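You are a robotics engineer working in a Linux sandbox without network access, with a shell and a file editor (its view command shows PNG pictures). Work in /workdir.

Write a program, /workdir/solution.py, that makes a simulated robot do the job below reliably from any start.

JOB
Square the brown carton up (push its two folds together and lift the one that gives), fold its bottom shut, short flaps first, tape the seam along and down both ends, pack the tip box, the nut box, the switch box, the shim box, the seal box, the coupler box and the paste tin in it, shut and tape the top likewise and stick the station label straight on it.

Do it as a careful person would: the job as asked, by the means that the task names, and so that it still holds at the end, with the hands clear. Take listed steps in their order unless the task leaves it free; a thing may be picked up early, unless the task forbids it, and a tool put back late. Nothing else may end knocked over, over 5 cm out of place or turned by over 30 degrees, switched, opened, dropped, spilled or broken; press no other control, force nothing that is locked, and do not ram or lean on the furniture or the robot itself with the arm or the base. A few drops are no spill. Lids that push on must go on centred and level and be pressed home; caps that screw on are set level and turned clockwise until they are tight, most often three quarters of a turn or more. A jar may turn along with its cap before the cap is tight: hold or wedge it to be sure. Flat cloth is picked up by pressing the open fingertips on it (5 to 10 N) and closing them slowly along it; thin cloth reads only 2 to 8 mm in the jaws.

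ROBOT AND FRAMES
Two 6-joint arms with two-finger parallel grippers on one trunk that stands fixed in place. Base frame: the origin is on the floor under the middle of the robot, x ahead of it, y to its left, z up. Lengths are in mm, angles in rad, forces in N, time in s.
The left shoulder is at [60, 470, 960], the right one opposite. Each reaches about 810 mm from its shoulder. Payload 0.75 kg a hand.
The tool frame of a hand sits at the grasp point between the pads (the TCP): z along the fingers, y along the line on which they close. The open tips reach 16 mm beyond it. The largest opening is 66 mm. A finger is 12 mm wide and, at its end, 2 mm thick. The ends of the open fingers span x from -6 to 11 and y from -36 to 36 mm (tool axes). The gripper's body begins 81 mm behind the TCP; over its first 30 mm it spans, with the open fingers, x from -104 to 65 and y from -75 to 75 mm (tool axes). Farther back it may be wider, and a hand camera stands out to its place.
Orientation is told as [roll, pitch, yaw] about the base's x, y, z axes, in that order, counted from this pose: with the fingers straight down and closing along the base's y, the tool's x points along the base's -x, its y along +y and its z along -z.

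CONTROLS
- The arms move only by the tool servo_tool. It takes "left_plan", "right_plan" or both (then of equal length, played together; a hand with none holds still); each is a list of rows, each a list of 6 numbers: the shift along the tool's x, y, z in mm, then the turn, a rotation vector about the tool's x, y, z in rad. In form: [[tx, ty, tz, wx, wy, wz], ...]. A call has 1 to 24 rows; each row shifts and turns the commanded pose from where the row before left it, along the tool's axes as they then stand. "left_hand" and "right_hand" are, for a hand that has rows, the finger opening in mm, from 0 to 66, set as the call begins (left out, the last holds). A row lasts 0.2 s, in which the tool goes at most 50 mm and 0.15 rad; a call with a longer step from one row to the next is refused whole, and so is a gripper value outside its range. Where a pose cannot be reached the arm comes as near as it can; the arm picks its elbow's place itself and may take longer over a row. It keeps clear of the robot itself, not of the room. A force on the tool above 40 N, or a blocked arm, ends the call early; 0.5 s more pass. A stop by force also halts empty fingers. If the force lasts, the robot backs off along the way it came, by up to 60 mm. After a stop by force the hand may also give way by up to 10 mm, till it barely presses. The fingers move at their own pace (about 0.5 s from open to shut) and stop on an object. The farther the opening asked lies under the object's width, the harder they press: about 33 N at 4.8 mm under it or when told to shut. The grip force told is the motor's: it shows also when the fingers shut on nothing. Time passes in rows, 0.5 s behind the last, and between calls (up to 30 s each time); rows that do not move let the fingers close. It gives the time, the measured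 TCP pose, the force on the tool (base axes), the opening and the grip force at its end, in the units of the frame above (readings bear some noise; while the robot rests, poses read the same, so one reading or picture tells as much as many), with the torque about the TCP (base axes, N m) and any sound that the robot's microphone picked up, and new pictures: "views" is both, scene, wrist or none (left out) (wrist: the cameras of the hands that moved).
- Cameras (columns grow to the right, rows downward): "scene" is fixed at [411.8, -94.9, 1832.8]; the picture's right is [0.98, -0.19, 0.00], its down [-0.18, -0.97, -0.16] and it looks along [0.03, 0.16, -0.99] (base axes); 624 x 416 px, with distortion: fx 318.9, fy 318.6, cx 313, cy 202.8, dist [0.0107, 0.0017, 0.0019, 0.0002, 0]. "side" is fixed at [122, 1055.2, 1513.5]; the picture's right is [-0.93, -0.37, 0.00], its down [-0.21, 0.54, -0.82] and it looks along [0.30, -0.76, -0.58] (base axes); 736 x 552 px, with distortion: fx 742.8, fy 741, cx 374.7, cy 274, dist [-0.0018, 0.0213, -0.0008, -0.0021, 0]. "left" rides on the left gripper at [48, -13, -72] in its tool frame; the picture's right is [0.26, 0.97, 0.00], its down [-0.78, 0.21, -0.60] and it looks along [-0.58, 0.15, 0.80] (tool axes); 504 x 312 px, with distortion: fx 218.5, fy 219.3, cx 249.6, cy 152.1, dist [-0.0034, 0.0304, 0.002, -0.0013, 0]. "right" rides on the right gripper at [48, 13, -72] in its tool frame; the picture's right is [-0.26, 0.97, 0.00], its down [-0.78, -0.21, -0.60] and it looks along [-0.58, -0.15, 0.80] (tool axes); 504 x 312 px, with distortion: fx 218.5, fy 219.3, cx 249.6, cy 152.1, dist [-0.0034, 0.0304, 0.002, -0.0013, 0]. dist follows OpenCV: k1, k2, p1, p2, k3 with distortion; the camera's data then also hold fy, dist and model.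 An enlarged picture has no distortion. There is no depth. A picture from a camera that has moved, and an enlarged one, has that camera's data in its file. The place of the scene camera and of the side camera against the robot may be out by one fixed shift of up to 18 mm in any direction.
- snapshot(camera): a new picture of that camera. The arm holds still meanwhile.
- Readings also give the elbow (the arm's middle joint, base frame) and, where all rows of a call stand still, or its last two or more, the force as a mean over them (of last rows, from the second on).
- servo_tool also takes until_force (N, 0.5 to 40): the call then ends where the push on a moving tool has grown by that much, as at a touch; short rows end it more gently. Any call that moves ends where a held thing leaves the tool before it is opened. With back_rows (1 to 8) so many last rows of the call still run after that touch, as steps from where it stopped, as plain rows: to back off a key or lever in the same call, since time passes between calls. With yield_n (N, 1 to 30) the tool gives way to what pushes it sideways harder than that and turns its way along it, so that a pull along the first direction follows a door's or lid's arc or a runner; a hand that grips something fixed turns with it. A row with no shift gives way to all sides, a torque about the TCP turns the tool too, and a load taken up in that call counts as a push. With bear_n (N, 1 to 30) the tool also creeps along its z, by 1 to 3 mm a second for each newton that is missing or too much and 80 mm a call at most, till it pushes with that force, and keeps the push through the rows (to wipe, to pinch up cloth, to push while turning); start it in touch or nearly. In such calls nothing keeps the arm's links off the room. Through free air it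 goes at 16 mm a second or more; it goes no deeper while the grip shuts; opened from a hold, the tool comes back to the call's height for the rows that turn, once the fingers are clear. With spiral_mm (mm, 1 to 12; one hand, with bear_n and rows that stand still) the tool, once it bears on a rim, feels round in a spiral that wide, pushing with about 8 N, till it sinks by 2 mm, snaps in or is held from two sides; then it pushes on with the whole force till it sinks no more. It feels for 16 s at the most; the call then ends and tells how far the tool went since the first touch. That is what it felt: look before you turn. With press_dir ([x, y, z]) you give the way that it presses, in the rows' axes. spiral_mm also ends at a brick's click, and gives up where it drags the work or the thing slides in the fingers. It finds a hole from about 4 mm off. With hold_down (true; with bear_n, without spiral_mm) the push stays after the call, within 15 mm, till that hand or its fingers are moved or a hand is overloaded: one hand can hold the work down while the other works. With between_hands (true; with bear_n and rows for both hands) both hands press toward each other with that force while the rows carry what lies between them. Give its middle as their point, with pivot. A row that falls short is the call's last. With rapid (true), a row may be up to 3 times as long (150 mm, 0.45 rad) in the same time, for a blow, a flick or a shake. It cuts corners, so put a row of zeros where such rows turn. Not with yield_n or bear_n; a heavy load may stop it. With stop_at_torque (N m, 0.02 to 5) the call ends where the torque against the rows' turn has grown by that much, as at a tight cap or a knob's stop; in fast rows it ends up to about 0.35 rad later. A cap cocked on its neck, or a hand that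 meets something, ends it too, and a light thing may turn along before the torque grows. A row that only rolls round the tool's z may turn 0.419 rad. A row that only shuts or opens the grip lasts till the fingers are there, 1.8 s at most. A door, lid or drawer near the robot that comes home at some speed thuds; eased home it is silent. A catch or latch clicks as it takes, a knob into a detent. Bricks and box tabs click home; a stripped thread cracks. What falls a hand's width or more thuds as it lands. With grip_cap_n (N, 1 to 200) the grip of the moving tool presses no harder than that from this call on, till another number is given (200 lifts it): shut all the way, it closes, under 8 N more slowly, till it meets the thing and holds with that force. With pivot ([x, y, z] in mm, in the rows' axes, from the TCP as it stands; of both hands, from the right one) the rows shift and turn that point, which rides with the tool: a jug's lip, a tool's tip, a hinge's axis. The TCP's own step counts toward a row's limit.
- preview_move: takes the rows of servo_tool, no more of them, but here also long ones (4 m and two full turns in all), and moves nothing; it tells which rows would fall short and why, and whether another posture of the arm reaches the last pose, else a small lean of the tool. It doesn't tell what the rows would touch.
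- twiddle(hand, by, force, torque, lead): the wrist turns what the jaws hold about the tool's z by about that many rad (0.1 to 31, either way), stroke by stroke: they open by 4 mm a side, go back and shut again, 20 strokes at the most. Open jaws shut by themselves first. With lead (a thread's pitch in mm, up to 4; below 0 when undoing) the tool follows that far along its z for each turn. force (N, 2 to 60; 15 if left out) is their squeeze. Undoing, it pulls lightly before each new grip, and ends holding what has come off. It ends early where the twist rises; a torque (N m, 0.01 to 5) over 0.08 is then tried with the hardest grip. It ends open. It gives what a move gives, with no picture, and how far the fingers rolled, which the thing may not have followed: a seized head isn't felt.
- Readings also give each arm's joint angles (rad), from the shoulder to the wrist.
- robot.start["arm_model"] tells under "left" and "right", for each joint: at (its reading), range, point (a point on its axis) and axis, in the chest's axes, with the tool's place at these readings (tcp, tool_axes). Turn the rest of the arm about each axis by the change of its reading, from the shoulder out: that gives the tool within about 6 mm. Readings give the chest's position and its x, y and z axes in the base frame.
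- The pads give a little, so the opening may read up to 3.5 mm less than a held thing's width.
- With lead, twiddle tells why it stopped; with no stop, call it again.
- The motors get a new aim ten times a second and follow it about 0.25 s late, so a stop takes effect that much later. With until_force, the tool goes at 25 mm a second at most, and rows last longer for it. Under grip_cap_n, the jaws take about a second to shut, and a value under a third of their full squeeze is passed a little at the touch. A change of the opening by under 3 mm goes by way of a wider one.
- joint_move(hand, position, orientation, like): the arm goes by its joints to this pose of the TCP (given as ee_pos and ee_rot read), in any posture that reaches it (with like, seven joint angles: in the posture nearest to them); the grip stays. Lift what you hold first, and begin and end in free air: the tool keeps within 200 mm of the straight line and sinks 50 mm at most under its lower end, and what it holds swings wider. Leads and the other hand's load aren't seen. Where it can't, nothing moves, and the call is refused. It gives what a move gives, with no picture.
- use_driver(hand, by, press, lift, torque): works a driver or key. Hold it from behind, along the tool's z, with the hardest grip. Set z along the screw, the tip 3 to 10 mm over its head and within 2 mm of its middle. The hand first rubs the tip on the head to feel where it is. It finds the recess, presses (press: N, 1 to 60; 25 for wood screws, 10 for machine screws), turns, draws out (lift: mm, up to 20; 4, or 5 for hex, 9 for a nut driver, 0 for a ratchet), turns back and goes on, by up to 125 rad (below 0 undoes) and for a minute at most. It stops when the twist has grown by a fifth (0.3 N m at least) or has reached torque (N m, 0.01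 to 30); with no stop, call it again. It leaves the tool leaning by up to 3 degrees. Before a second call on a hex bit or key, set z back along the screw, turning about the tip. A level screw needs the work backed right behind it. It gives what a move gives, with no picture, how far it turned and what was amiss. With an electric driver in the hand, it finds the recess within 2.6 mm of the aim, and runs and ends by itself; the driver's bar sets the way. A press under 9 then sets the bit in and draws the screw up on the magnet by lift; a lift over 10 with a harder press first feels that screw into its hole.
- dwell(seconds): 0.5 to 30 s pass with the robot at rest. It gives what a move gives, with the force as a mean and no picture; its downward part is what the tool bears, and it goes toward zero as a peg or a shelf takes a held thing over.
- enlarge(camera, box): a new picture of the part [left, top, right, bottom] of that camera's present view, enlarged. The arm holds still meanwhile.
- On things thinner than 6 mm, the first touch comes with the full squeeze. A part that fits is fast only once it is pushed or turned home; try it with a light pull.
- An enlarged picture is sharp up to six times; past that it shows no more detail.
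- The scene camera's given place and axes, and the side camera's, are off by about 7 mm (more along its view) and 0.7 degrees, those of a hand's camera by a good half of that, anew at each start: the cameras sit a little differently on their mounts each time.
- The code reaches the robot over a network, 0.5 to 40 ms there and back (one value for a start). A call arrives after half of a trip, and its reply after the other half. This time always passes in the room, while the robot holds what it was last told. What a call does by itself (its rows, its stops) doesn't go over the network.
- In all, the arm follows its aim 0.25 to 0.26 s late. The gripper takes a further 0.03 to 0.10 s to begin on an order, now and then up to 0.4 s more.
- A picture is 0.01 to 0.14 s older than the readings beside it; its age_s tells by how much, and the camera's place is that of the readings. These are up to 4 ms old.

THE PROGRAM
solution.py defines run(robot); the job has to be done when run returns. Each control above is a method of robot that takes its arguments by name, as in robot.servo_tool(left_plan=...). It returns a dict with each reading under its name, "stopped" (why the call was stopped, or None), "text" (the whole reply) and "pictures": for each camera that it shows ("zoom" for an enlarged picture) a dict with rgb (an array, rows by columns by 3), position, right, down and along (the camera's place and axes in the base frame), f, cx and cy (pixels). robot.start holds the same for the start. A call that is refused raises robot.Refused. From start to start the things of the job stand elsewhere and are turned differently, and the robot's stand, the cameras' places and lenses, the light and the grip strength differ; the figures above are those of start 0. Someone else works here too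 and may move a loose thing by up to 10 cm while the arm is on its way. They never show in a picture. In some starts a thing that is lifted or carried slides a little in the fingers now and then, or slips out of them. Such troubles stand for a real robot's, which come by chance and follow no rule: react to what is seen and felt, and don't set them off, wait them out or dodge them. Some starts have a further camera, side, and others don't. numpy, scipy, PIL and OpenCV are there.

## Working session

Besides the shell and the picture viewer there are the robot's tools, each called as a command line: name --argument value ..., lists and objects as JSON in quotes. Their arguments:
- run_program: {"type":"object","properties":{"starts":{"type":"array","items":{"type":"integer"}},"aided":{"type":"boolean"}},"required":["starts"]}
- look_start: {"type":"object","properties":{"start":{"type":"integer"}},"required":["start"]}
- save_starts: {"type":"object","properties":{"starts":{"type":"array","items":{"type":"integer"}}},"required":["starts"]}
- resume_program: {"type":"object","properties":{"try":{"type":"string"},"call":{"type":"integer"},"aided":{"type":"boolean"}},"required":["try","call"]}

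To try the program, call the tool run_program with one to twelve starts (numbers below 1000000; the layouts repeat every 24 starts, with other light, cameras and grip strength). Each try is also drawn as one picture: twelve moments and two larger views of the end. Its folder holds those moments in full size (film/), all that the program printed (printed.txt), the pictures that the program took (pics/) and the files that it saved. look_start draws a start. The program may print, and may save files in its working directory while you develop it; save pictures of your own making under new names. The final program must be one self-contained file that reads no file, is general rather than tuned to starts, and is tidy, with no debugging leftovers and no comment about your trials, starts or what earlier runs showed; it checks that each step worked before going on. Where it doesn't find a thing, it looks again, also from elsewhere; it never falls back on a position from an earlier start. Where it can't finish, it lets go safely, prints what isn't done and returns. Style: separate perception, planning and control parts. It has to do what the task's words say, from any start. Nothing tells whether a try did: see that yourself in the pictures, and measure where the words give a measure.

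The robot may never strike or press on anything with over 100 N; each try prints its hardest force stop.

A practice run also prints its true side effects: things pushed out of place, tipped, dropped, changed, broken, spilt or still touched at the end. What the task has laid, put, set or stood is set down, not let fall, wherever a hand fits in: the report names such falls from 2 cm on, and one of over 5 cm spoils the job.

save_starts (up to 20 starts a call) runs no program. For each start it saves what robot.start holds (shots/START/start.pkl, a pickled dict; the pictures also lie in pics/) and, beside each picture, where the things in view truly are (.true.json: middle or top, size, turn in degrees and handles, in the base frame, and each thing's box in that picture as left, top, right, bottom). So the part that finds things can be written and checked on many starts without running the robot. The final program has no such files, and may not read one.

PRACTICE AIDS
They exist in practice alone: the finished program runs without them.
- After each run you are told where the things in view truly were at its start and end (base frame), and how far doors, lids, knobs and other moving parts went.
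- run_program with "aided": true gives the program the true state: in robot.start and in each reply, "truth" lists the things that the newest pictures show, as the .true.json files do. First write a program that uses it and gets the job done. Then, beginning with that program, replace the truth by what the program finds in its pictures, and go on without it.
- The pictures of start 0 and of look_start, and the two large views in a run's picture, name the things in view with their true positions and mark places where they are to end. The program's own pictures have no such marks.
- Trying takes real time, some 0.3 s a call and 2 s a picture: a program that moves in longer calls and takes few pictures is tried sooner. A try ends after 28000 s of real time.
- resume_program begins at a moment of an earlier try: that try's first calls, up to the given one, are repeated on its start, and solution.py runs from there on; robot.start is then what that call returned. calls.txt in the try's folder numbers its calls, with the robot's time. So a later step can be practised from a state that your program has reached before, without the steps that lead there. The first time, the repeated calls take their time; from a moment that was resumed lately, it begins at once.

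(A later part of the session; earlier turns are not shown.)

```bash
cd /workdir && sed -n 298,312p src/job.py; cat src/plan.py
```

```text
        self.carry(max(375, self.edge + 100), 20, 92)

    def turn_over(self):
        if self.carton.flaps.min() > 45:
            self.carry(max(365, self.edge + 88), 65, 92, 180)

    def fold_short_flaps(self):
        """Folds both short flaps at once, so that the carton stays put, and past level, so that they stay down."""
        rig, carton = self.rig, self.carton
        angles = np.linspace(0, 135, 8)
        stages = [(0, 20), *zip(angles)]
        scenes = [self.around(carton.folded(carton.flaps[FAR], a, carton.flaps[NEAR], a)) for a, *_ in stages]
        options = dict(spin=(0, 180), out=(32, 28), near=(0, 10))
        right = self.plan(self.right, functools.partial(push_short, carton, TAIL), stages, options, scenes, opening=0)
        left = self.plan(self.left, functools.partial(push_short, carton, HEAD), stages, options, scenes, opening=0,
# ---------------------------------------------------------------------------
# Planning
# ---------------------------------------------------------------------------

# The table top, the robot's platform and the feet of its arms.
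FURNITURE = [(vec(*centre), np.eye(3), vec(*half)) for centre, half in (
    ((700, 0, TABLE - 100), (480, 900, 100)), ((0, 0, 803), (180, 620, 30)),
    ((60, 470, 900), (70, 70, 90)), ((60, -470, 900), (70, 70, 90)))]

# Stages of taping: the roller's place along and above the seam, the gun's tilt, and its twist in the jaws.
WALL = Carton.END + Gun.ROLLER
GUN_READY, TAIL_FOOT, TAIL_TOP = (-160, -44, 7), (-WALL, -44, 7, -9), (-WALL, -3, 15, -9)
HEAD_TOP, HEAD_FOOT = (WALL, -3, 50, 9), (WALL, -46, 50, 9)

Plan = namedtuple('Plan', 'score way track')


class Planner:
    """Chooses ways for the arms that keep them clear of the things, of each other and of their limits."""

    def __init__(self, arms):
        self.arms = list(arms)
        self.things = []
        self.random = np.random.default_rng(0)

    def obstacles(self, without=(), extra=()):
        things = [thing for thing in self.things if not thing.arm and thing not in without]
        return Blocks([*FURNITURE, *extra, *(block for thing in things for block in thing.blocks())])

    def partner(self, arm):
        """The spheres of the other arm."""
        other, = (a for a in self.arms if a is not arm)
        return arm_spheres(other, other.joints)

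    @staticmethod
    def clearance(arm, joints, blocks, partner=None, opening=None, touching=False):
        """The least distance of an arm from the blocks, the other arm and itself."""
        centres, radii = arm_spheres(arm, joints, opening)
        loose = slice(FINGERTIPS * touching, -4)
        distances = [blocks.distance(centres[loose]) - radii[loose],
                     cdist(centres[:-13], centres[-10:]) - radii[:-13, None] - radii[-10:] + 12]
        if partner is not None:
            distances.append(cdist(centres, partner[0]) - radii[:, None] - partner[1] - 8)
        return min(d.min() for d in distances)

    def rate(self, arm, joints, poses, scenes, partner=None, opening=None):
        """How good a way is, from 0 (just possible) to 1, and its track of joint angles."""
        track = arm.trace(joints, poses)
        if track is None:
            return -np.inf, None
        margins = [arm.slack(track) / 0.25, (0.62 - np.abs(np.diff(track, axis=0)).max()) / 0.3,
                   np.abs(track[:, 4]).min() / 0.25]
        places = np.array([arm.pose_at(q)[0] for q in track])
        room = [self.clearance(arm, arm.nearest(pose, track[np.linalg.norm(places - pose[0], axis=1).argmin()]),
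                               blocks, partner, opening, touching=True)
                for pose, blocks in zip(poses, scenes if isinstance(scenes, list) else itertools.repeat(scenes))]
        margins = np.minimum([*margins, min(room) / 10], 1)
        return 0.7 * margins.min() + 0.3 * margins.mean() * (margins.min() > 0), track

    def choose(self, arm, grasp, stages, options, scenes, partner=None, opening=None, like=None):
        """The best plan for going through the poses grasp(*stage, **option).

        options lists each parameter's values, the preferred ones first. The arm may
        begin in either posture, unless like gives joint angles to keep near to.
        """
        best = Plan(-np.inf, None, None)
        for ranks in sorted(itertools.product(*(range(len(values)) for values in options.values())), key=sum):
            cost = 0.04 * sum(ranks)
            if best.score > 0.96 - cost:
                break
            way = functools.partial(grasp, **{key: options[key][rank] for key, rank in zip(options, ranks)})
            if any(max(map(arm.slack, arm.postures(way(*stages[end]))), default=-1) < 0.02 for end in (0, -1)):
                continue
            poses = [way(*stage) for stage in stages]
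            postures = arm.postures(poses[0])
            for joints in postures if like is None else [min(postures, key=lambda q: np.abs(q - like).sum())]:
                score, track = self.rate(arm, joints, poses, scenes, partner, opening)
                score -= cost + 0.004 * np.abs(joints - arm.joints).sum()
                best = max(best, Plan(score, way, track), key=lambda plan: plan.score)
        return best

    def bench(self, carton, gun, arm, edge):
        """The place and yaw to which the carton can slide so that the tape gun has the easiest run along it."""
        def strain(place):
            slide = np.linalg.norm((place - carton.state[:3]) * (1, 1, 3))
            return max(taping_reach(carton.moved(*place), gun, arm), 535) + 0.05 * slide

        hand = compose(gun.pose, (vec(-275, 34.5, 0), np.eye(3))) + (vec(35, 80, 30),)
        others = Blocks([hand] + [block for thing in self.things if thing is not carton for block in thing.blocks()])
        outline = rectangle(Carton.END, Carton.WIDTH / 2 + Carton.THICK, TABLE + 20, 25, 1)[0]
        places = itertools.product(max(375, edge + 110) + np.arange(0, 61, 15), range(-130, 1, 10), range(135, 156, 5))
        for place in sorted(places, key=strain):
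            if all(others.distance(pose[0] * (1, 1, 0) + outline @ pose[1].T).min() > 14 * share
                   for pose, share in carriage(carton, *place, 0)[:1:-1]):
                return place
        raise Failed('there is no room for taping')

    def retreat(self, arm):
        """A pose by which a hand comes away from what it is near to, or None if it is in free air or has no way."""
        blocks, partner = self.obstacles(), self.partner(arm)
        room, back = self.clearance(arm, arm.joints, blocks, partner), -arm.target[1][:, 2]
        for way in (back, unit(back + EZ), EZ) if room < 25 else ():
            pose = shifted(arm.target, way * 60)
            track = arm.trace(arm.goal, [pose])
            if track is not None and all(self.clearance(arm, q, blocks, partner) > min(room - 3, 5) for q in track):
                return pose
        return None

    def route(self, arm, goal, opening=None):
        """Joint angles by which an arm can swing to the goal through free air, or None."""
        blocks, partner, start = self.obstacles(), self.partner(arm), arm.joints
        ends = [(q, self.clearance(arm, q, blocks, partner, opening)) for q in (start, goal)]

        def free(a, b):
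            for joints in np.linspace(a, b, 3 + int(self.sweep(a, b) / 20))[1:]:
                need = min(30, *(room - 3 + 0.15 * self.sweep(q, joints) for q, room in ends))
                if arm.slack(joints) < -0.1 or self.clearance(arm, joints, blocks, partner, opening) < need:
                    return False
            return True

        lifts = sorted(itertools.product((0, 0.15, 0.3, 0.5, 0.8), repeat=2), key=lambda k: sum(k) + np.count_nonzero(k))
        detours = [[q - vec(0, k, 0, 0, 0, 0) for q, k in zip((start, goal), lift) if k] for lift in lifts]
        noise = self.random.normal(size=(150, 2, 6)) * vec(0.25, 0.3, 0.3, 0.3, 0.4, 0.3)
        detours += [list(np.array([start, goal]) + n - vec(0, 0.4, 0, 0, 0, 0)) for n in noise]
        for detour in detours:
            stops = [start, *detour, goal]
            if all(arm.slack(q) > 0 for q in detour) and all(map(free, stops, stops[1:])):
                return [q for a, b in zip(stops, stops[1:]) for q in self.split(arm, a, b)]
        return None

    @staticmethod
    def sweep(a, b):
        """About how far the hand's parts go between two postures."""
        return np.linalg.norm((b - a) * vec(550, 550, 450, 200, 220, 120))

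    def split(self, arm, a, b):
        """Cuts a swing into pieces that keep near enough to a straight line for the robot to take them as they are."""
        first, middle, last = (arm.pose_at(q)[0] for q in (a, (a + b) / 2, b))
        if np.linalg.norm(middle - (first + last) / 2) < 150 and middle[2] > min(first[2], last[2]) - 30:
            return [b]
        return self.split(arm, a, (a + b) / 2) + self.split(arm, (a + b) / 2, b)


def swept(arm, track, opening=None):
    """The spheres of an arm all along a track."""
    return tuple(map(np.concatenate, zip(*(arm_spheres(arm, joints, opening) for joints in track[::2]))))


def raised(arm, height):
    """The arm's target lifted to that height, and drawn in as far as its reach needs."""
    place, axes = arm.target
    wrist = vec(*place[:2], height) - axes[:, 2] * arm.HAND - arm.shoulder
    share = min(1, np.sqrt(560 ** 2 - wrist[2] ** 2) / np.hypot(*wrist[:2]))
    return vec(*(place[:2] + wrist[:2] * (share - 1)), height), axes


def drawn_back(pose, distance):
    return shifted(pose, -pose[1][:, 2] * distance)


def taping_reach(carton, gun, arm):
    """How far the wrist has to go from the shoulder to tape a carton that stands so."""
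    wrists = [drawn_back(roll_gun(carton, gun, *stage), arm.HAND)[0] for stage in (TAIL_FOOT, TAIL_TOP, HEAD_TOP)]
    return np.linalg.norm(wrists - arm.shoulder, axis=1).max()


def viewpoints(arm, place):
    """Postures, as unlike as can be, from which an arm's camera sees a place."""
    for toward, down, roll, wrist in ((0, 30, 135, 0), (120, 30, 135, 0), (90, 30, -135, 0), (60, 30, 135, 1),
                                      (90, 30, 90, 1), (60, 50, 0, 1), (120, 30, 135, 1), (0, 50, 0, 1)):
        postures = arm.postures(tip_at(place, aim(toward * arm.sign, down, roll * arm.sign), (-70, -12 * arm.sign, 250)))
        if postures and arm.slack(postures[wrist]) > 0:
            yield postures[wrist]


def carriage(carton, x, y, yaw, roll):
    """The carton's poses on its way to a new place, each with the share of the way that is done."""
    start, (old_yaw, old_roll), way = carton.pose, carton.state[[2, carton.ROLL]], []
    for share in np.linspace(0, 1, 7):
        axes = turn(EZ, old_yaw + (yaw - old_yaw) * share) @ turn(EX, old_roll + roll * share)
        place = vec(*(start[0][:2] * (1 - share) + vec(x, y) * share), carton.rest_height(axes))
        way.append(((place + EZ * (20 if roll else 3), axes), share))
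    return [(start, 0), *way, ((place, axes), 1)]


# The ways in which a hand meets a thing. Each gives a tool pose; the planner chooses the keyword parameters.

def press_flat(carton, up, *, side, lean):
    """Open fingertips on the middle of the flat carton."""
    return tip_at(carton.pose[0] + EZ * (7 + up), aim(carton.state[2] + side, 90 - lean))


def stop_fold(carton, inward, up, lean, *, along):
    """Shut fingers standing on the table at the flat carton's left fold."""
    place, axes = carton.pose
    return tip_at(vec(*place[:2], TABLE + up) + axes @ vec(216 - inward, 0, along), aim(carton.state[2], 90 + lean))


def fork_fold(carton, skew, inward, up=0.0, *, along):
    """Open jaws with the lower tip at the carton's right fold, as that rises to the given angle."""
    place, axes = carton.pose
    spot = vec(*place[:2], TABLE + carton.THICK) + axes @ vec(inward - 35 - carton.WIDTH * cosd(skew),
                                                             up + carton.WIDTH * sind(skew), along)
    return tip_at(spot, aim(carton.state[2], np.interp(skew, (0, 15, 45, 95, 135), (75, 72, 60, 60, 45)), 90),
                  (0, -31, TIP))


def hold_wall(side, pose, share, off=0.0, up=0.0, *, spin, first, last):
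    """Open fingertips, both on a short wall. The hand's slant goes from first to last on the way."""
    out, slant = EX * (2 - side), first + (last - first) * share
    hand = np.column_stack([np.cross(out, EZ), EZ, -out]) @ turn(EZ, spin) @ turn(EY, slant)
    spot = out * (Carton.LENGTH / 2 + Carton.THICK + off + 5.5 * sind(abs(slant)))
    return shifted(compose(pose, tip_at(spot, hand)), EZ * up)


def touch_wall(side, pose, share, off=0.0, up=0.0, *, spin, out, first, last):
    """Shut fingertips on a short wall. The wrist's lean to the near side goes from first to last on the way."""
    hand = leaning(spin, out * (2 - side), first + (last - first) * share)
    spot = vec((2 - side) * (Carton.LENGTH / 2 + Carton.THICK + 1 + off + 5.5 * abs(hand[0, 0])), 0, 10)
    return shifted(compose(pose, tip_at(spot, hand)), EZ * up)


def on_flap(carton, side, angle, along, reach, off, hand):
    """Shut fingertips on the outside of a flap, so far from its hinge."""
    place, axes = carton.hinge(side, angle)
    along *= np.sign(axes[:2, 0].sum())
    spot = place + axes @ vec(along, 2.5 + 5.5 * abs(hand[:, 0] @ axes[:, 1]) + off, reach)
    return compose(carton.pose, tip_at(spot, hand))


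def push_short(carton, side, angle, off=0.0, *, spin, out, near):
    """Fingertips that follow a short flap down. They near its hinge, so that the hand stays clear of the long flaps."""
    out = np.interp(angle, (0, 90, 135), (out + 30, out + 12, out))
    reach = np.interp(angle, (50, 110), (62, 27))
    return on_flap(carton, side, angle, 0, reach, off, leaning(spin, out * (2 - side), near))


def pinch_far(carton, angle, back=0.0, *, pitch):
    """Jaws on the head end of the far flap."""
    place, axes = carton.hinge(FAR, angle)
    return compose(carton.pose, tip_at(place + axes @ vec(-92 - back, 0, 60), turn(-EX, angle) @ aim(180, pitch)))


def wedge_shorts(carton, up, *, pitch):
    """Open fingers in the gap between the short flaps, which their backs hold down."""
    spot = vec(0, -12 + max(0, up - 30) / 2, Carton.HINGE[HEAD] + up)
    return compose(carton.pose, tip_at(spot, aim(-90, pitch)))


def push_near(carton, angle, off=0.0, *, toward):
    """Fingertips that follow the near flap down."""
    return on_flap(carton, NEAR, angle, -10, 66, off, aim(toward, 25 + angle / 6))


def straddle(carton, angle, off=0.0, *, pitch):
    """Open fingertips that bring the far flap down and end on both sides of the seam."""
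    return shifted(on_flap(carton, FAR, angle, 65, 60, off, aim(180, pitch)), carton.pose[1][:, 1] * 27)


def hold_far(carton, up, *, toward, pitch):
    """Open fingertips on the shut far flap, clear of the tape's way."""
    return compose(carton.pose, tip_at((10, -62, Carton.TOP + 5.5 * cosd(pitch) + up), aim(toward, pitch)))


def roll_gun(carton, gun, along, up, tilt, twist=0.0):
    """The gun nose down over the seam, its roller so far along it and above it, its handle tilted ahead.

    It is canted a little, so that pressing seats its tail in the palm. The hand is tilted
    further by the twist that the handle takes in the jaws when the roller is pressed sideways.
    """
    axes = turn(EY, tilt) @ np.column_stack([-EZ, -EX, EY]) @ turn(EY, 1)
    grip = tip_at(gun.hold[:3], turn(EZ, twist) @ gun.grip[1])
    return compose(compose(carton.pose, (vec(along, 0, Carton.TOP + up), axes)), grip)


def pick_gun(gun, up, *, askew, ahead=0):
    """Jaws on the gun's handle, at its place on the table or a little ahead of it."""
    spot = gun.hold[:3] + vec(ahead + max(0, up - 35) / 2, 0, up)
    return compose(gun.home, tip_at(spot, aim(askew, max(gun.hold[3], gun.HOLD[3]), 180)))


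def carry_gun(gun, carton, share, *, height, swerve):
    """The gun between its place and the carton. The jaws stay level, and its weight keeps its tail in the palm."""
    first, last = (drawn_back(pose, Arm.HAND)[0] for pose in (compose(gun.home, gun.grip),
                                                             roll_gun(carton, gun, *GUN_READY)))
    wrist = last + (first + (90, -swerve, 0) - last) * (1 - share ** vec(1, 2, 1))
    wrist[2] = np.interp(share, (0.7, 1), (height, last[2]))
    yaw, pitch = np.interp(share, (0, 0.8), (-20, carton.state[2] - 270)), np.interp(share, (0.6, 1), (55, 90))
    axes = turn(EZ, yaw) @ turn(EY, pitch) @ turn(EZ, GUN_READY[2] * share ** 2)
    return tip_at(wrist, axes @ gun.grip[1], -EZ * Arm.HAND)


def pick_good(good, up, *, spin):
    """Jaws across a good on the table."""
    return compose((good.pose[0] + EZ * up, turn(EZ, good.state[2] + spin)), good.grip)


def stow_good(carton, good, up, out=0.0, *, shift):
    """A held good with its lowest edge so far above the carton's floor, and the hand's body between the long flaps."""
    along, _, tilt = good.slot
    axes = turn(EX, tilt)
    body = axes @ drawn_back(good.grip, 88)[0]
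    spot = vec(along, np.sign(tilt) * (out + shift) - body[1], np.abs(axes[2]) @ good.size / 2 - Carton.FLOOR + up)
    return compose(compose(carton.pose, (spot, axes)), good.grip)


def label_place(carton, side, spin):
    """A label that lies along the seam of the shut carton, in the middle of one long flap."""
    place, axes = carton.pose
    spot = place + axes @ vec(0, side * (Carton.WIDTH / 4 + 1), Carton.TOP)
    return Label(*spot[:2], carton.state[2] + spin, spot[2] - TABLE)


def pinch_label(label, ahead, up, *, askew, roll, pitch=35):
    """Jaws, one above the other, on the label's end, which they bend up."""
    spot = Label.PINCH + vec(ahead, 0, up)
    return compose(label.home, tip_at(spot, turn(EY, pitch) @ aim(askew, 0, roll)))


def lay_label(carton, ahead, up, *, side, spin, **grip):
    """The same, over the label's place on the carton."""
    return pinch_label(label_place(carton, side, spin), ahead, up, **grip)


def dab_label(label, along, up, *, spin, lean):
    """Open fingertips across the stuck label."""
    return compose(label.home, tip_at((along, 0, up), leaning(spin, lean, 0)))
```

```bash
cd /workdir && cat src/ctl.py src/geo.py
```

```text
# ---------------------------------------------------------------------------
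# Control
# ---------------------------------------------------------------------------

class Failed(Exception):
    """A step cannot be done, or its check says that it did not work."""


class Arm:
    """One arm: its kinematics, its measured errors and the state of its command."""

    UPPER, FORE, HAND, BEND = 305.94, 300.0, 199.7, 0.1974
    LOW = vec(-3.054, -1.815, 0.55, -3.054, -1.832, -3.054)
    HIGH = vec(3.054, 1.221, 3.106, 3.054, 2.199, 3.054)
    SOFTNESS = vec(0.8, 0.155, 0.15, 0.5, 0.5, 0.5)     # degrees for each N m

    def __init__(self, name):
        self.name = name
        self.sign = 1.0 if name == 'right' else -1.0
        self.shoulder = vec(60, -470 * self.sign, 960)
        self.zero = np.zeros(6)     # true joint angles minus their readings
        self.base = np.zeros(3)     # true place of the shoulder minus its given one
        self.held = None            # the thing in its jaws
        self.steady = False         # whether it has to stay where it is, to hold something down
        self.cargo = np.zeros((0, 4))   # spheres round what it holds, in the tool's frame
        self.push = np.zeros(3)     # the force that the hand is to exert
        self.contact = EZ * TIP     # and where, in the tool's axes
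        self.joints = self.goal = self.command = self.reading = None
        self.lead = np.zeros(6)     # how far the command runs ahead of the goal
        self.opening = self.asked = self.force = None

    def read(self, reply):
        name = self.name
        self.joints = np.delete(np.array(reply[name + '_joint angles'], float), 2)
        self.reading = (vec(*reply[name + '_ee_pos']),
                        Rotation.from_euler('xyz', reply[name + '_ee_rot']).as_matrix() @ TOOL_DOWN)
        self.opening = reply[name + '_grip_width']
        self.force = vec(*reply[name + '_wrist_force'])

    def commanded(self, pose):
        """Takes note that the robot has set its command to this pose by itself."""
        self.command, self.goal, self.lead, self.push = pose, self.joints, np.zeros(6), np.zeros(3)

    def chain(self, q):
        """Elbow, wrist, TCP, tool axes and the joints' axes for the given angles."""
        waist = rot_exp(EZ * self.sign * q[0])
        elbow = self.shoulder + waist @ vec(np.sin(q[1] + self.BEND), 0, np.cos(q[1] + self.BEND)) * self.UPPER
        fore = waist @ rot_exp(EY * (q[1] + q[2])) @ rot_exp(EZ * self.sign * q[3])
        wrist = elbow + fore[:, 2] * self.FORE
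        axes = fore @ rot_exp(EY * q[4]) @ rot_exp(EZ * self.sign * q[5])
        hinges = np.array([EZ * self.sign, waist[:, 1], waist[:, 1], fore[:, 2] * self.sign, fore[:, 1],
                           axes[:, 2] * self.sign])
        return elbow, wrist, wrist + axes[:, 2] * self.HAND, axes, hinges

    def pose_at(self, joints):
        """Where the tool truly is at these readings."""
        place, axes = self.chain(joints + self.zero)[2:4]
        return place + self.base, axes

    @property
    def pose(self):
        return self.pose_at(self.joints)

    @property
    def target(self):
        return self.pose_at(self.goal)

    @property
    def tip(self):
        place, axes = self.pose
        return place + axes[:, 2] * TIP

    @property
    def give(self):
        """How far the point of contact is held off its target."""
        pose, target = self.pose, self.target
        return pose[0] - target[0] + (pose[1] - target[1]) @ self.contact

    @property
    def load(self):
        return self.held.MASS if self.held else 0.0

    @property
    def busy(self):
        return bool(self.held or self.steady)

    @property
    def lost(self):
        """Whether the jaws have shut although they ought to hold something solid."""
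        return self.load > 0 and self.opening < 12

    def take(self, thing):
        """Takes note of what the hand holds, or of None."""
        if self.held:
            self.held.arm = None
        self.held, self.contact, self.cargo = thing, EZ * TIP, np.zeros((0, 4))
        if thing:
            thing.arm, self.cargo, (self.contact, axes) = self, thing.spheres(), inverse(thing.grip)
            self.cargo[:, :3] = self.contact + self.cargo[:, :3] @ axes.T

    def postures(self, pose):
        """The joint readings, for both ways of the wrist, that bring the tool truly to this pose."""
        reach = pose[0] - self.base - pose[1][:, 2] * self.HAND - self.shoulder
        cosine = (reach @ reach - self.UPPER ** 2 - self.FORE ** 2) / (2 * self.UPPER * self.FORE)
        if abs(cosine) > 1:
            return []
        waist, bend = np.arctan2(reach[1], reach[0]), np.arccos(cosine)
        lean = (np.arctan2(np.hypot(reach[0], reach[1]), reach[2])
                - np.arctan2(self.FORE * np.sin(bend), self.UPPER + self.FORE * cosine))
        m = (rot_exp(EZ * waist) @ rot_exp(EY * (lean + bend))).T @ pose[1]
        pitch, s = np.arccos(np.clip(m[2, 2], -1, 1)), self.sign
        return [vec(s * waist, lean - self.BEND, bend + self.BEND, s * np.arctan2(k * m[1, 2], k * m[0, 2]),
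                    k * pitch, s * np.arctan2(k * m[2, 1], -k * m[2, 0])) - self.zero for k in (1, -1)]

    def nearest(self, pose, joints):
        options = [joints + wrap(q - joints, 2 * np.pi) for q in self.postures(pose)]
        return min(options, key=lambda q: np.abs(q - joints).sum(), default=None)

    def slack(self, joints):
        """The least room (rad) that the joints have to their limits."""
        return min((joints - self.LOW).min(), (self.HIGH - joints).min())

    def trace(self, joints, poses, step=25.0):
        """The joints along straight lines through the poses, or None where the arm cannot follow."""
        track, here = [joints], self.pose_at(joints)
        for pose in poses:
            distance, angle = gap(here, pose)
            count = int(max(distance, angle * 200) / step) + 1
            for i in range(1, count + 1):
                joints = self.nearest(blend(here, pose, i / count), joints)
                if joints is None or self.slack(joints) < 0.02:
                    return None
                track.append(joints)
            here = pose
        return np.array(track)

    def lead_range(self, joints):
        """The lead that carries each joint backward and forward against its friction and its sag."""
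        elbow, wrist, place, axes, hinges = self.chain(joints)
        masses = ((0.8, (self.shoulder + elbow) / 2, 1), (0.75, (elbow + wrist) / 2, 2),
                  (0.8, wrist + axes @ vec(-15, 0, 70), 5), (self.load, place + axes[:, 2] * 40, 5))
        pivots = np.array([self.shoulder, self.shoulder, elbow, wrist, wrist, wrist])
        torques = [np.cross(centre - pivots, hinges)[:, 2] * mass * 0.00981 * (np.arange(6) <= last)
                   for mass, centre, last in masses]
        torque = sum(torques) - (np.cross(place + axes @ self.contact - pivots, self.push) * hinges).sum(1) / 1000
        sag = torque * self.SOFTNESS
        friction = 0.15 + np.abs(torque) * vec(0, 0.095, 0.09, 0, 0, 0)
        return np.radians(-sag - friction), np.radians(-sag + friction)

    def row_to(self, pose):
        """The servo row that takes the tool on to this pose."""
        joints = self.nearest(pose, self.goal)
        if joints is None:
            raise Failed(f'the {self.name} hand cannot reach {pose[0].round()}')
        self.lead = np.clip(self.lead + 15 * (joints - self.goal), *self.lead_range(joints))
        self.goal = joints
        before, self.command = self.command, self.chain(joints + self.lead)[2:4]
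        distance, angle = gap(before, self.command)
        self.command = blend(before, self.command, 1 / max(1, distance / 49.5, angle / 0.148))
        shift, axes = compose(inverse(before), self.command)
        return [float(v) for v in (*shift, *rot_log(axes))]


class Rig:
    """Both arms: smooth moves along true poses, with the joints' friction made up for."""

    def __init__(self, robot):
        self.robot = robot
        self.arms = {name: Arm(name) for name in HANDS}
        self.left, self.right = self.arms.values()
        self.heard = ''
        self.note(robot.start)
        for arm in self.arms.values():
            arm.commanded(arm.reading)

    def note(self, reply):
        for arm in self.arms.values():
            arm.read(reply)
        self.heard += str(reply.get('heard') or '')
        return reply

    def check(self, reply):
        """Raises Failed where a move ended early; the robot then holds the arms where they are."""
        if reply['stopped'] or 'out of reach' in reply['text']:
            for arm in self.arms.values():
                arm.commanded(arm.reading)
            raise Failed(f"a move ended early ({reply['stopped'] or 'out of reach'})")
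        for arm in self.arms.values():
            if arm.lost:
                raise Failed(f'the {arm.name} hand has lost what it held')

    def swing(self, arm, joints, halvings=2):
        """Takes an arm by its joints to the given readings. Tells whether the robot found a way there."""
        pose = arm.chain(joints)[2:4]
        with warnings.catch_warnings():
            warnings.filterwarnings('ignore', 'Gimbal lock')
            angles = Rotation.from_matrix(pose[1] @ TOOL_DOWN).as_euler('xyz')
        try:
            reply = self.robot.joint_move(hand=arm.name, position=pose[0].tolist(), orientation=angles.tolist(),
                                          like=np.insert(joints, 2, 0).tolist())
        except self.robot.Refused:
            halves = (arm.joints + joints) / 2, joints
            return halvings > 0 and all(self.swing(arm, half, halvings - 1) for half in halves)
        self.note(reply)
        arm.commanded(pose)
        self.check(reply)
        return True

    def move(self, left=None, right=None, speed=170.0, wait=0, push=None, **options):
        """Moves the hands together through a pose or a list of poses each.

        push names the force that a hand is to exert from the end of the first leg on.
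        """
        paths = {arm: [arm.target] + (poses if isinstance(poses, list) else [poses])
                 for arm, poses in ((self.left, left), (self.right, right)) if poses is not None}
        legs = np.max([[max(d, a * 280, 1e-3) for d, a in map(gap, path, path[1:])] for path in paths.values()], 0)
        forces = {arm: (arm.push, np.asarray((push or {}).get(arm.name, arm.push), float)) for arm in paths}
        legs[0] = max(legs[0], *(2 * np.linalg.norm(new - old) for old, new in forces.values()))
        marks = np.interp(self.pace(legs.sum(), speed * 0.2), np.cumsum([0, *legs]), np.arange(len(legs) + 1))
        marks = np.append(marks, [len(legs)] * wait)
        for part in np.array_split(marks, -(-len(marks) // 24)):
            plans = {arm.name + '_plan': [] for arm in paths}
            for mark, (arm, path) in itertools.product(part, paths.items()):
                leg, (old, new) = min(int(mark), len(legs) - 1), forces[arm]
                arm.push = old + (new - old) * min(mark, 1)
                plans[arm.name + '_plan'].append(arm.row_to(blend(path[leg], path[leg + 1], mark - leg)))
            self.check(self.note(self.robot.servo_tool(**plans, **options)))

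    @staticmethod
    def pace(length, step):
        """Distances along a way, one for each row, that start and end gently."""
        for count in itertools.count(1):
            index = np.arange(count)
            steps = np.minimum(step, np.minimum(8.0 * 2.0 ** np.minimum(index, 4), 2.5 ** np.minimum(count - index, 5)))
            if steps.sum() >= length:
                return np.cumsum(steps) * length / steps.sum()

    def go(self, arm, poses, opening=None, push=None, **options):
        if push is not None:
            options['push'] = {arm.name: push}
        if opening is not None:
            options[arm.name + '_hand'] = arm.asked = float(opening)
        self.move(**{arm.name: poses}, **options)

    def bear(self, arm, newtons):
        """Presses a hand down until it reads at least that force."""
        for _ in range(5):
            if arm.force[2] < newtons:
                more = min(newtons + 2 - arm.force[2], 12)
                self.go(arm, shifted(arm.target, -EZ), push=arm.push - EZ * more, wait=2)

    def lower(self, arm, way, heights):
        """Goes down a way, height by height, until the hand or its load rests. Gives the height at which it does."""
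        free = arm.give[2]
        for height in heights:
            self.go(arm, way(height), speed=35)
            if arm.give[2] > free + 3:
                break
        return height + arm.give[2] - free

    def pause(self, seconds):
        self.note(self.robot.dwell(seconds=seconds))

    def grip(self, arm, opening, **options):
        self.go(arm, arm.target, opening, wait=2, **options)


"""Erects a flat carton, tapes its bottom, packs it, tapes its top and labels it.

Parts, in this order: geometry, control, models, perception, planning, the job's steps.
Lengths are in mm and angles in degrees, except joint angles (rad).
A pose is a pair (place, axes) in the base frame.
"""
import contextlib
import copy
import functools
import itertools
import warnings
from collections import namedtuple

import cv2
import numpy as np
from scipy.ndimage import map_coordinates
from scipy.spatial.distance import cdist
from scipy.spatial.transform import Rotation

# ---------------------------------------------------------------------------
# Geometry
# ---------------------------------------------------------------------------

EX, EY, EZ = np.eye(3)
HANDS = ('left', 'right')
TOOL_DOWN = np.diag([-1.0, 1.0, -1.0])
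TIP = 16.0
TABLE = 740.0


def vec(*values):
    return np.array(values, float)


def unit(v):
    return np.asarray(v, float) / np.linalg.norm(v, axis=-1, keepdims=True)


def sind(angle):
    return np.sin(np.radians(angle))


def cosd(angle):
    return np.cos(np.radians(angle))


def heading(angle):
    return vec(cosd(angle), sind(angle), 0)


def azimuth(v):
    return float(np.degrees(np.arctan2(v[1], v[0])))


def wrap(angle, period=360.0):
    return (angle + period / 2) % period - period / 2


def rot_exp(w):
    return cv2.Rodrigues(np.array(w, float))[0]


def rot_log(axes):
    return Rotation.from_matrix(axes).as_rotvec()


def turn(axis, angle):
    return rot_exp(unit(axis) * np.radians(angle))


def aim(toward, down, roll=0.0):
    """Tool axes with the fingers pointing to an azimuth and so far below level; roll 0 has the jaws level."""
    return turn(EZ, toward) @ turn(EY, 90 + down) @ turn(EZ, roll)


def leaning(spin, to_x, to_y):
    """Tool axes with the fingers down and the wrist leaning toward x and y; spin 0 has the jaws closing along y."""
    return rot_exp(np.radians([-to_y, to_x, 0])) @ turn(EZ, spin) @ TOOL_DOWN


def tip_at(place, axes, point=(0, 0, TIP)):
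    """The tool pose that has the given point of the hand at that place."""
    return np.asarray(place, float) - axes @ np.asarray(point, float), axes


def shifted(pose, by):
    return pose[0] + np.asarray(by, float), pose[1]


def compose(a, b):
    return a[0] + a[1] @ b[0], a[1] @ b[1]


def inverse(pose):
    return -pose[1].T @ pose[0], pose[1].T


def blend(a, b, share):
    return a[0] + (b[0] - a[0]) * share, a[1] @ rot_exp(rot_log(a[1].T @ b[1]) * share)


def gap(a, b):
    """Distance (mm) and turn (rad) between two poses."""
    return np.linalg.norm(b[0] - a[0]), np.arccos(np.clip((np.trace(a[1].T @ b[1]) - 1) / 2, -1, 1))
```

```bash
cd /workdir && cat src/things.py
```

```text
# ---------------------------------------------------------------------------
# Models of the things and of the arms
# ---------------------------------------------------------------------------

FAR, HEAD, NEAR, TAIL = range(4)    # the carton's walls; the head is the end on the robot's left

# Points on a thing's edges: the part that each lies on, its place in that part's frame,
# the direction in which the colour ends there (base frame), and that colour's name.
Marks = namedtuple('Marks', 'parts points normals colour')


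class Blocks:
    """A set of oriented boxes, each given as (centre, axes, half sizes)."""

    def __init__(self, blocks):
        self.centres, self.axes, self.halves = (np.array(part, float) for part in zip(*blocks))

    def local(self, points):
        return (points - self.centres[:, None]) @ self.axes

    def world(self, parts, points):
        return self.centres[parts] + np.einsum('nij,nj->ni', self.axes[parts], points)

    def distance(self, points):
        over = np.abs(self.local(points)) - self.halves[:, None]
        return (np.linalg.norm(np.maximum(over, 0), axis=2) + np.minimum(over.max(2), 0)).min(0)

    def entry(self, eye, points):
        """Where each ray first meets a box, counted from the eye (0) to its point (1)."""
        start = self.local(eye[None])
        way = self.local(points) - start + 1e-9
        sides = (-self.halves[:, None] - start) / way, (self.halves[:, None] - start) / way
        near, far = np.minimum(*sides).max(2), np.maximum(*sides).min(2)
        return np.where((near < far) & (far > 0), near, np.inf).min(0)

    def outline(self, eye, colour, spacing=9.0):
        """The edges at which the boxes stand out against what lies behind them."""
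        rows = [(part, along, *np.insert(np.delete(half, along) * signs, along, s))
                for part, half in enumerate(self.halves) for along in range(3)
                for signs in itertools.product((-1, 1), repeat=2)
                for s in np.arange(5 - half[along], half[along] - 3, spacing)]
        parts, along = np.array(rows)[:, :2].astype(int).T
        points = np.array(rows)[:, 2:]
        places = self.world(parts, points)
        normals = unit(np.cross(places - eye, self.axes[parts, :, along]))
        ahead, behind = (np.isfinite(self.entry(eye, places + normals * side)) for side in (0.2, -0.2))
        normals[ahead] *= -1
        keep = ahead != behind
        keep[keep] = np.isinf(self.entry(eye, places[keep] + normals[keep] * 4))
        return Marks(parts[keep], points[keep], normals[keep], colour)


def rectangle(half_x, half_y, z, count=7, extent=0.8):
    """Points round a level rectangle and their outward directions."""
    rows = [(vec(*(side * (half_x, half_y) + side[::-1] * (half_x, half_y) * s), z), vec(*side, 0))
            for side in (vec(1, 0), vec(0, 1), vec(-1, 0), vec(0, -1)) for s in np.linspace(-extent, extent, count)]
    return tuple(map(np.array, zip(*rows)))


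def circle(centre, radius, count=24):
    normals = np.array([heading(a) for a in np.arange(count) * 360 / count])
    return centre + normals * radius, normals


class Thing:
    """Something on the table. Its state starts with x, y and yaw; its first block carries its marks."""

    height = 0.0
    MASS = 0.0
    VIEW, GRID = 200, 3     # the radius of a picture of it, and the grid on which it is sought
    YAWS = np.arange(-45, 46, 3)
    REACHES = (5, 4, 3)     # how far (pixels) its edges are sought, round by round

    def __init__(self, name, x, y, yaw=0.0):
        self.name, self.state = name, vec(x, y, yaw)
        self.arm = None     # the arm that holds it, with the tool at the pose grip in the thing's frame

    @property
    def home(self):
        return vec(*self.state[:2], TABLE + self.height), turn(EZ, self.state[2])

    @property
    def pose(self):
        return compose(self.arm.pose, inverse(self.grip)) if self.arm else self.home

    @property
    def spreads(self):
        """How far each part of its state may be off once it is roughly found."""
        return vec(6, 6, 4)

    @property
    def middle(self):
        return np.mean([block[0] for block in self.blocks()], 0)

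    def shape(self):
        raise NotImplementedError

    def blocks(self, pose=None):
        place, axes = pose or self.pose
        return [(place + axes @ centre, axes @ frame, half) for centre, frame, half in self.shape()]

    def moved(self, x, y, yaw):
        """A copy at another place."""
        other = copy.deepcopy(self)
        other.state[:3] = x, y, yaw
        return other

    def mark(self, points, normals, colour):
        """Marks from points and directions in the thing's own frame."""
        centre, frame, _ = self.shape()[0]
        return Marks(np.zeros(len(points), int), (points - centre) @ frame, normals @ self.pose[1].T, colour)


class Good(Thing):
    """A box with a white label on its top, or the round tin."""

    VIEW, GRID, YAWS = 160, 2, np.arange(-90, 90, 7.5)
    LID, MASS, DEPTH = 8.0, 0.1, 18.0     # DEPTH: how far the fingertips reach down its sides

    def __init__(self, name, size, colour, slot):
        super().__init__(name, 470, 340)
        self.size, self.colour, self.height = vec(*size), colour, size[2] / 2
        self.round = size[0] == size[1]
        self.slot = Slot(*slot)

    @property
    def grip(self):
        return tip_at(EZ * max(self.height - self.DEPTH, 7 - self.height), leaning(180, self.slot.lean, 0))

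    def shape(self):
        return [(np.zeros(3), np.eye(3), self.size / 2)]

    def spheres(self):
        x, y, _ = self.size / 2 - self.height
        return np.array([(i * x, j * y, 0, self.height + 1) for i in (-1, 1) for j in (-1, 1)])

    def marks(self, eye):
        x, y, z = self.size / 2
        if self.round:
            points, normals = circle(EZ * z, x, 36)
            points[normals @ self.pose[1].T @ (eye - self.pose[0]) > 0, 2] -= self.LID
            return [self.mark(points, normals, 'dark')]
        if self.colour == 'white':
            return [self.mark(*rectangle(x, y, z, 9), 'white')]
        points, normals = rectangle(0.9 * x, 0.76 * y, z, 9)
        return [self.mark(points, -normals, self.colour)]


# Where a good is packed: its place along the carton, the hand's lean toward the head, and its tilt toward the far side.
# The hand's body fills the carton's width, so only a tilt takes the fingers off the middle line.
Slot = namedtuple('Slot', 'along lean tilt')

GOODS = (('tip box', (62, 42, 32), 'orange', (76, -15, -26)),
         ('nut box', (62, 45, 36), 'blue', (76, -15, 9)),
         ('seal box', (55, 45, 30), 'white', (-73, 30, 26)),
         ('paste tin', (52, 52, 34), 'dark', (-73, 30, -12)),
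         ('switch box', (75, 36, 28), 'yellow', (0, 12, 27)),
         ('coupler box', (70, 40, 30), 'red', (0, 12, -27)),
         ('shim box', (60, 45, 22), 'green', (0, 12, 0)))


class Gun(Thing):
    """The tape gun. Its frame sits in the roller: x toward the nose, z along the roller."""

    height = 29.0
    VIEW, GRID = 250, 4
    MASS, ROLLER, ROLL = 0.5, 12.0, vec(-106, 61, 0)
    HOLD = (-178, 34.5, -3, 38)     # the fingertips' place on it and the hand's pitch

    def __init__(self):
        super().__init__('tape gun', 620, -340)
        self.hold = vec(*self.HOLD)

    @property
    def grip(self):
        return tip_at(self.hold[:3], aim(0, self.hold[3], 180))

    def shape(self):
        handle = vec(-232, 34.5, 0), np.eye(3)
        return [(*handle, vec(64, 11, 11)), (*handle, vec(64, 6.99, 15)),
                (vec(-30, 12, 0), turn(EZ, -20), vec(44, 14, 26)),
                *((self.ROLL, turn(EZ, angle), vec(51, 21, 26)) for angle in (0, 45, 90, 135))]

    def spheres(self):
        return np.array([(0, 0, -14, 14), (0, 0, 14, 14), (-35, 22, 0, 27), (-285, 34.5, 0, 16),
                         *((*centre, 30) for centre in circle(self.ROLL, 28, 6)[0])])

    def marks(self, eye):
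        place, axes = self.pose
        handle = Blocks(self.blocks()[:2]).outline(eye, 'red', 6)
        hub = self.mark(*circle(self.ROLL + EZ * 26, 37.5), 'red')
        return [handle, hub] if unit(eye - place) @ axes[:, 2] > 0.3 else [handle]


class Label(Thing):
    """The station label. Its x runs from the end that is pinched to the other."""

    HALF = vec(57, 38, 0.5)
    PINCH = vec(-43, 0, 0)

    def __init__(self, x, y, yaw, height):
        super().__init__('station label', x, y, yaw)
        self.height, self.grip = height, None

    def shape(self):
        return [(np.zeros(3), np.eye(3), self.HALF)]

    def spheres(self):
        return np.array([(x, y, -(x + 20) / 7, 20) for x in (5, 42) for y in (-22, 22)])

    def marks(self, eye):
        return [self.mark(*rectangle(*self.HALF[:2], 0, 10), 'white')]


class Feeder(Label):
    """The label on its feeder, with one end standing out."""

    def __init__(self):
        super().__init__(480, -450, 0, 75.0)

    def shape(self):
        return super().shape() + [(vec(26, 0, -38), np.eye(3), vec(59, 45, 37))]


class Board(Thing):
    """The board with the instructions, by the middle of its foot."""

    VIEW, GRID = 330, 4

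    def __init__(self):
        super().__init__('board', 750, 30)

    def shape(self):
        lean = turn(EY, 20)
        return [(lean @ vec(20, 0, 150), lean, vec(20, 215, 160))]

    def marks(self, eye):
        foot = np.outer(np.linspace(-200, 200, 24), EY)
        sides = [(vec(0.36 * z, 210 * side, z), EY * side) for side in (-1, 1) for z in range(5, 45, 8)]
        return [self.mark(foot, np.tile(-EX, (24, 1)), 'pale'), self.mark(*map(np.array, zip(*sides)), 'pale')]


class Carton(Thing):
    """The carton. Its frame sits in its middle: x along the long walls, z along the tube.

    Its state is x, y, yaw, the angle between its walls, its roll about x,
    and how far the four upper flaps are folded in.
    """

    VIEW, GRID, REACHES = 270, 5, (20, 12, 6, 4, 3)
    LENGTH, WIDTH, THICK, FLAP = 240.0, 170.0, 3.5, 86.0
    HINGE = (50.5, 47.0, 50.5, 47.0)
    END, TOP, FLOOR = LENGTH / 2 + THICK, HINGE[FAR] + THICK / 2, HINGE[HEAD] - THICK / 2
    SKEW, ROLL, FLAPS = 3, 4, slice(5, 9)

    def __init__(self):
        super().__init__('carton', 420, 20, 90)
        self.state = np.append(self.state, [2, 90, 0, 0, 0, 0])
        self.lower = np.zeros(4)

    @property
    def flaps(self):
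        return self.state[self.FLAPS]

    @property
    def home(self):
        axes = turn(EZ, self.state[2]) @ turn(EX, self.state[self.ROLL])
        return vec(*self.state[:2], self.rest_height(axes)), axes

    @property
    def spreads(self):
        flaps = np.select([self.flaps == 90, self.flaps > 10], [0, 10], 3)
        return vec(*super().spreads, *vec(4, 0, *flaps) * (self.state[self.SKEW] > 2))

    def rest_height(self, axes):
        """The height of its middle when it rests on the table with these axes."""
        return TABLE + max(np.abs(axes[2] @ frame) @ half - axes[2] @ centre for centre, frame, half in self.shape())

    def wall(self, side):
        """A wall's middle and axes (along it, outward, along the tube) in the carton's frame."""
        across = heading(180 - self.state[self.SKEW])
        middle, along = ((-across * self.WIDTH / 2, -EX), (EX * self.LENGTH / 2, -across),
                         (across * self.WIDTH / 2, EX), (-EX * self.LENGTH / 2, across))[side]
        axes = np.array([[along[0], -along[1], 0], [along[1], along[0], 0], [0, 0, 1]])
        return middle + axes[:, 1] * self.THICK / 2, axes

    def hinge(self, side, angle, end=1):
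        """The middle of a flap's hinge and the flap's axes (along the hinge, outward, toward its free edge)."""
        middle, axes = self.wall(side)
        c, s = cosd(angle), sind(angle)
        return middle + EZ * end * self.HINGE[side], axes @ np.array([[end, 0, 0], [0, c, -s], [0, end * s, end * c]])

    def shape(self):
        blocks = []
        for side in range(4):
            half = (self.LENGTH, self.WIDTH)[side % 2] / 2
            blocks.append((*self.wall(side), vec(half + 0.8, self.THICK / 2, self.HINGE[side])))
            for end, angle in ((1, self.flaps[side]), (-1, self.lower[side])):
                place, axes = self.hinge(side, angle, end)
                blocks.append((place + axes[:, 2] * self.FLAP / 2, axes, vec(half - 3, self.THICK / 2, self.FLAP / 2)))
        return blocks

    def marks(self, eye):
        return [Blocks(self.blocks()).outline(eye, 'brown')]

    def flap(self, side, angle=None):
        """The frame of an upper flap in the base frame."""
        return compose(self.pose, self.hinge(side, self.flaps[side] if angle is None else angle))

    def folded(self, *flaps):
        """A copy with the upper flaps at these angles."""
        other = copy.deepcopy(self)
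        other.flaps[:] = flaps
        return other

    def rest_at(self, x, y, yaw, roll):
        """Takes note of a new pose; once it is upside down, its ends change names."""
        self.state[[0, 1, 2, self.ROLL]] = x, y, yaw, roll % 180
        if abs(roll) == 180:
            mirror = [NEAR, HEAD, FAR, TAIL]
            self.state[self.SKEW] = 180 - self.state[self.SKEW]
            self.flaps[:], self.lower = self.lower[mirror], self.flaps[mirror]


@functools.cache
def hand_spheres(sign, opening):
    """Spheres that cover a hand: rows of x, y, z in the tool's frame and the radius, the fingertips first."""
    rows = []
    for depth in (2, 11, 22, 35, 50, 67, 85):
        radius = min(1.0 + 0.18 * depth, 10.5)
        rows += [(x, side * (opening / 2 + 0.085 * depth + radius), TIP - depth, radius)
                 for side in (-1, 1) for x in (radius - 5.5 - 0.34 * depth, 5.5 + 0.22 * depth - radius)]
    rows += [(x, y, -91, 12) for x in (-29, 14) for y in np.linspace(-65, 65, 7)]
    rows += [(x, y, z, 17) for x, z in ((-77, -120), (-99, -109), (-95, -124)) for y in (-12, 12)]
    rows += [(51, 13 * sign, -82, 15), (-10, 0, -118, 31), (-45, 0, -130, 22), (0, 0, -160, 34), (0, 0, -200, 38)]
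    return np.array(rows)


FINGERTIPS = 12     # so many of a hand's spheres may touch what it works on


def arm_spheres(arm, joints, opening=None):
    """Centres and radii of the spheres that cover an arm, its hand and what it holds."""
    elbow, wrist, place, axes = arm.chain(joints + arm.zero)[:4]
    hand = np.insert(hand_spheres(arm.sign, round(arm.opening if opening is None else opening)), -2, arm.cargo, 0)
    links = np.vstack([np.linspace(wrist, elbow, 8)[1:], np.linspace(elbow, arm.shoulder, 6)[1:-1]])
    return np.vstack([place + hand[:, :3] @ axes.T, links]) + arm.base, np.append(hand[:, 3], [36] * 6 + [48] * 5)
```

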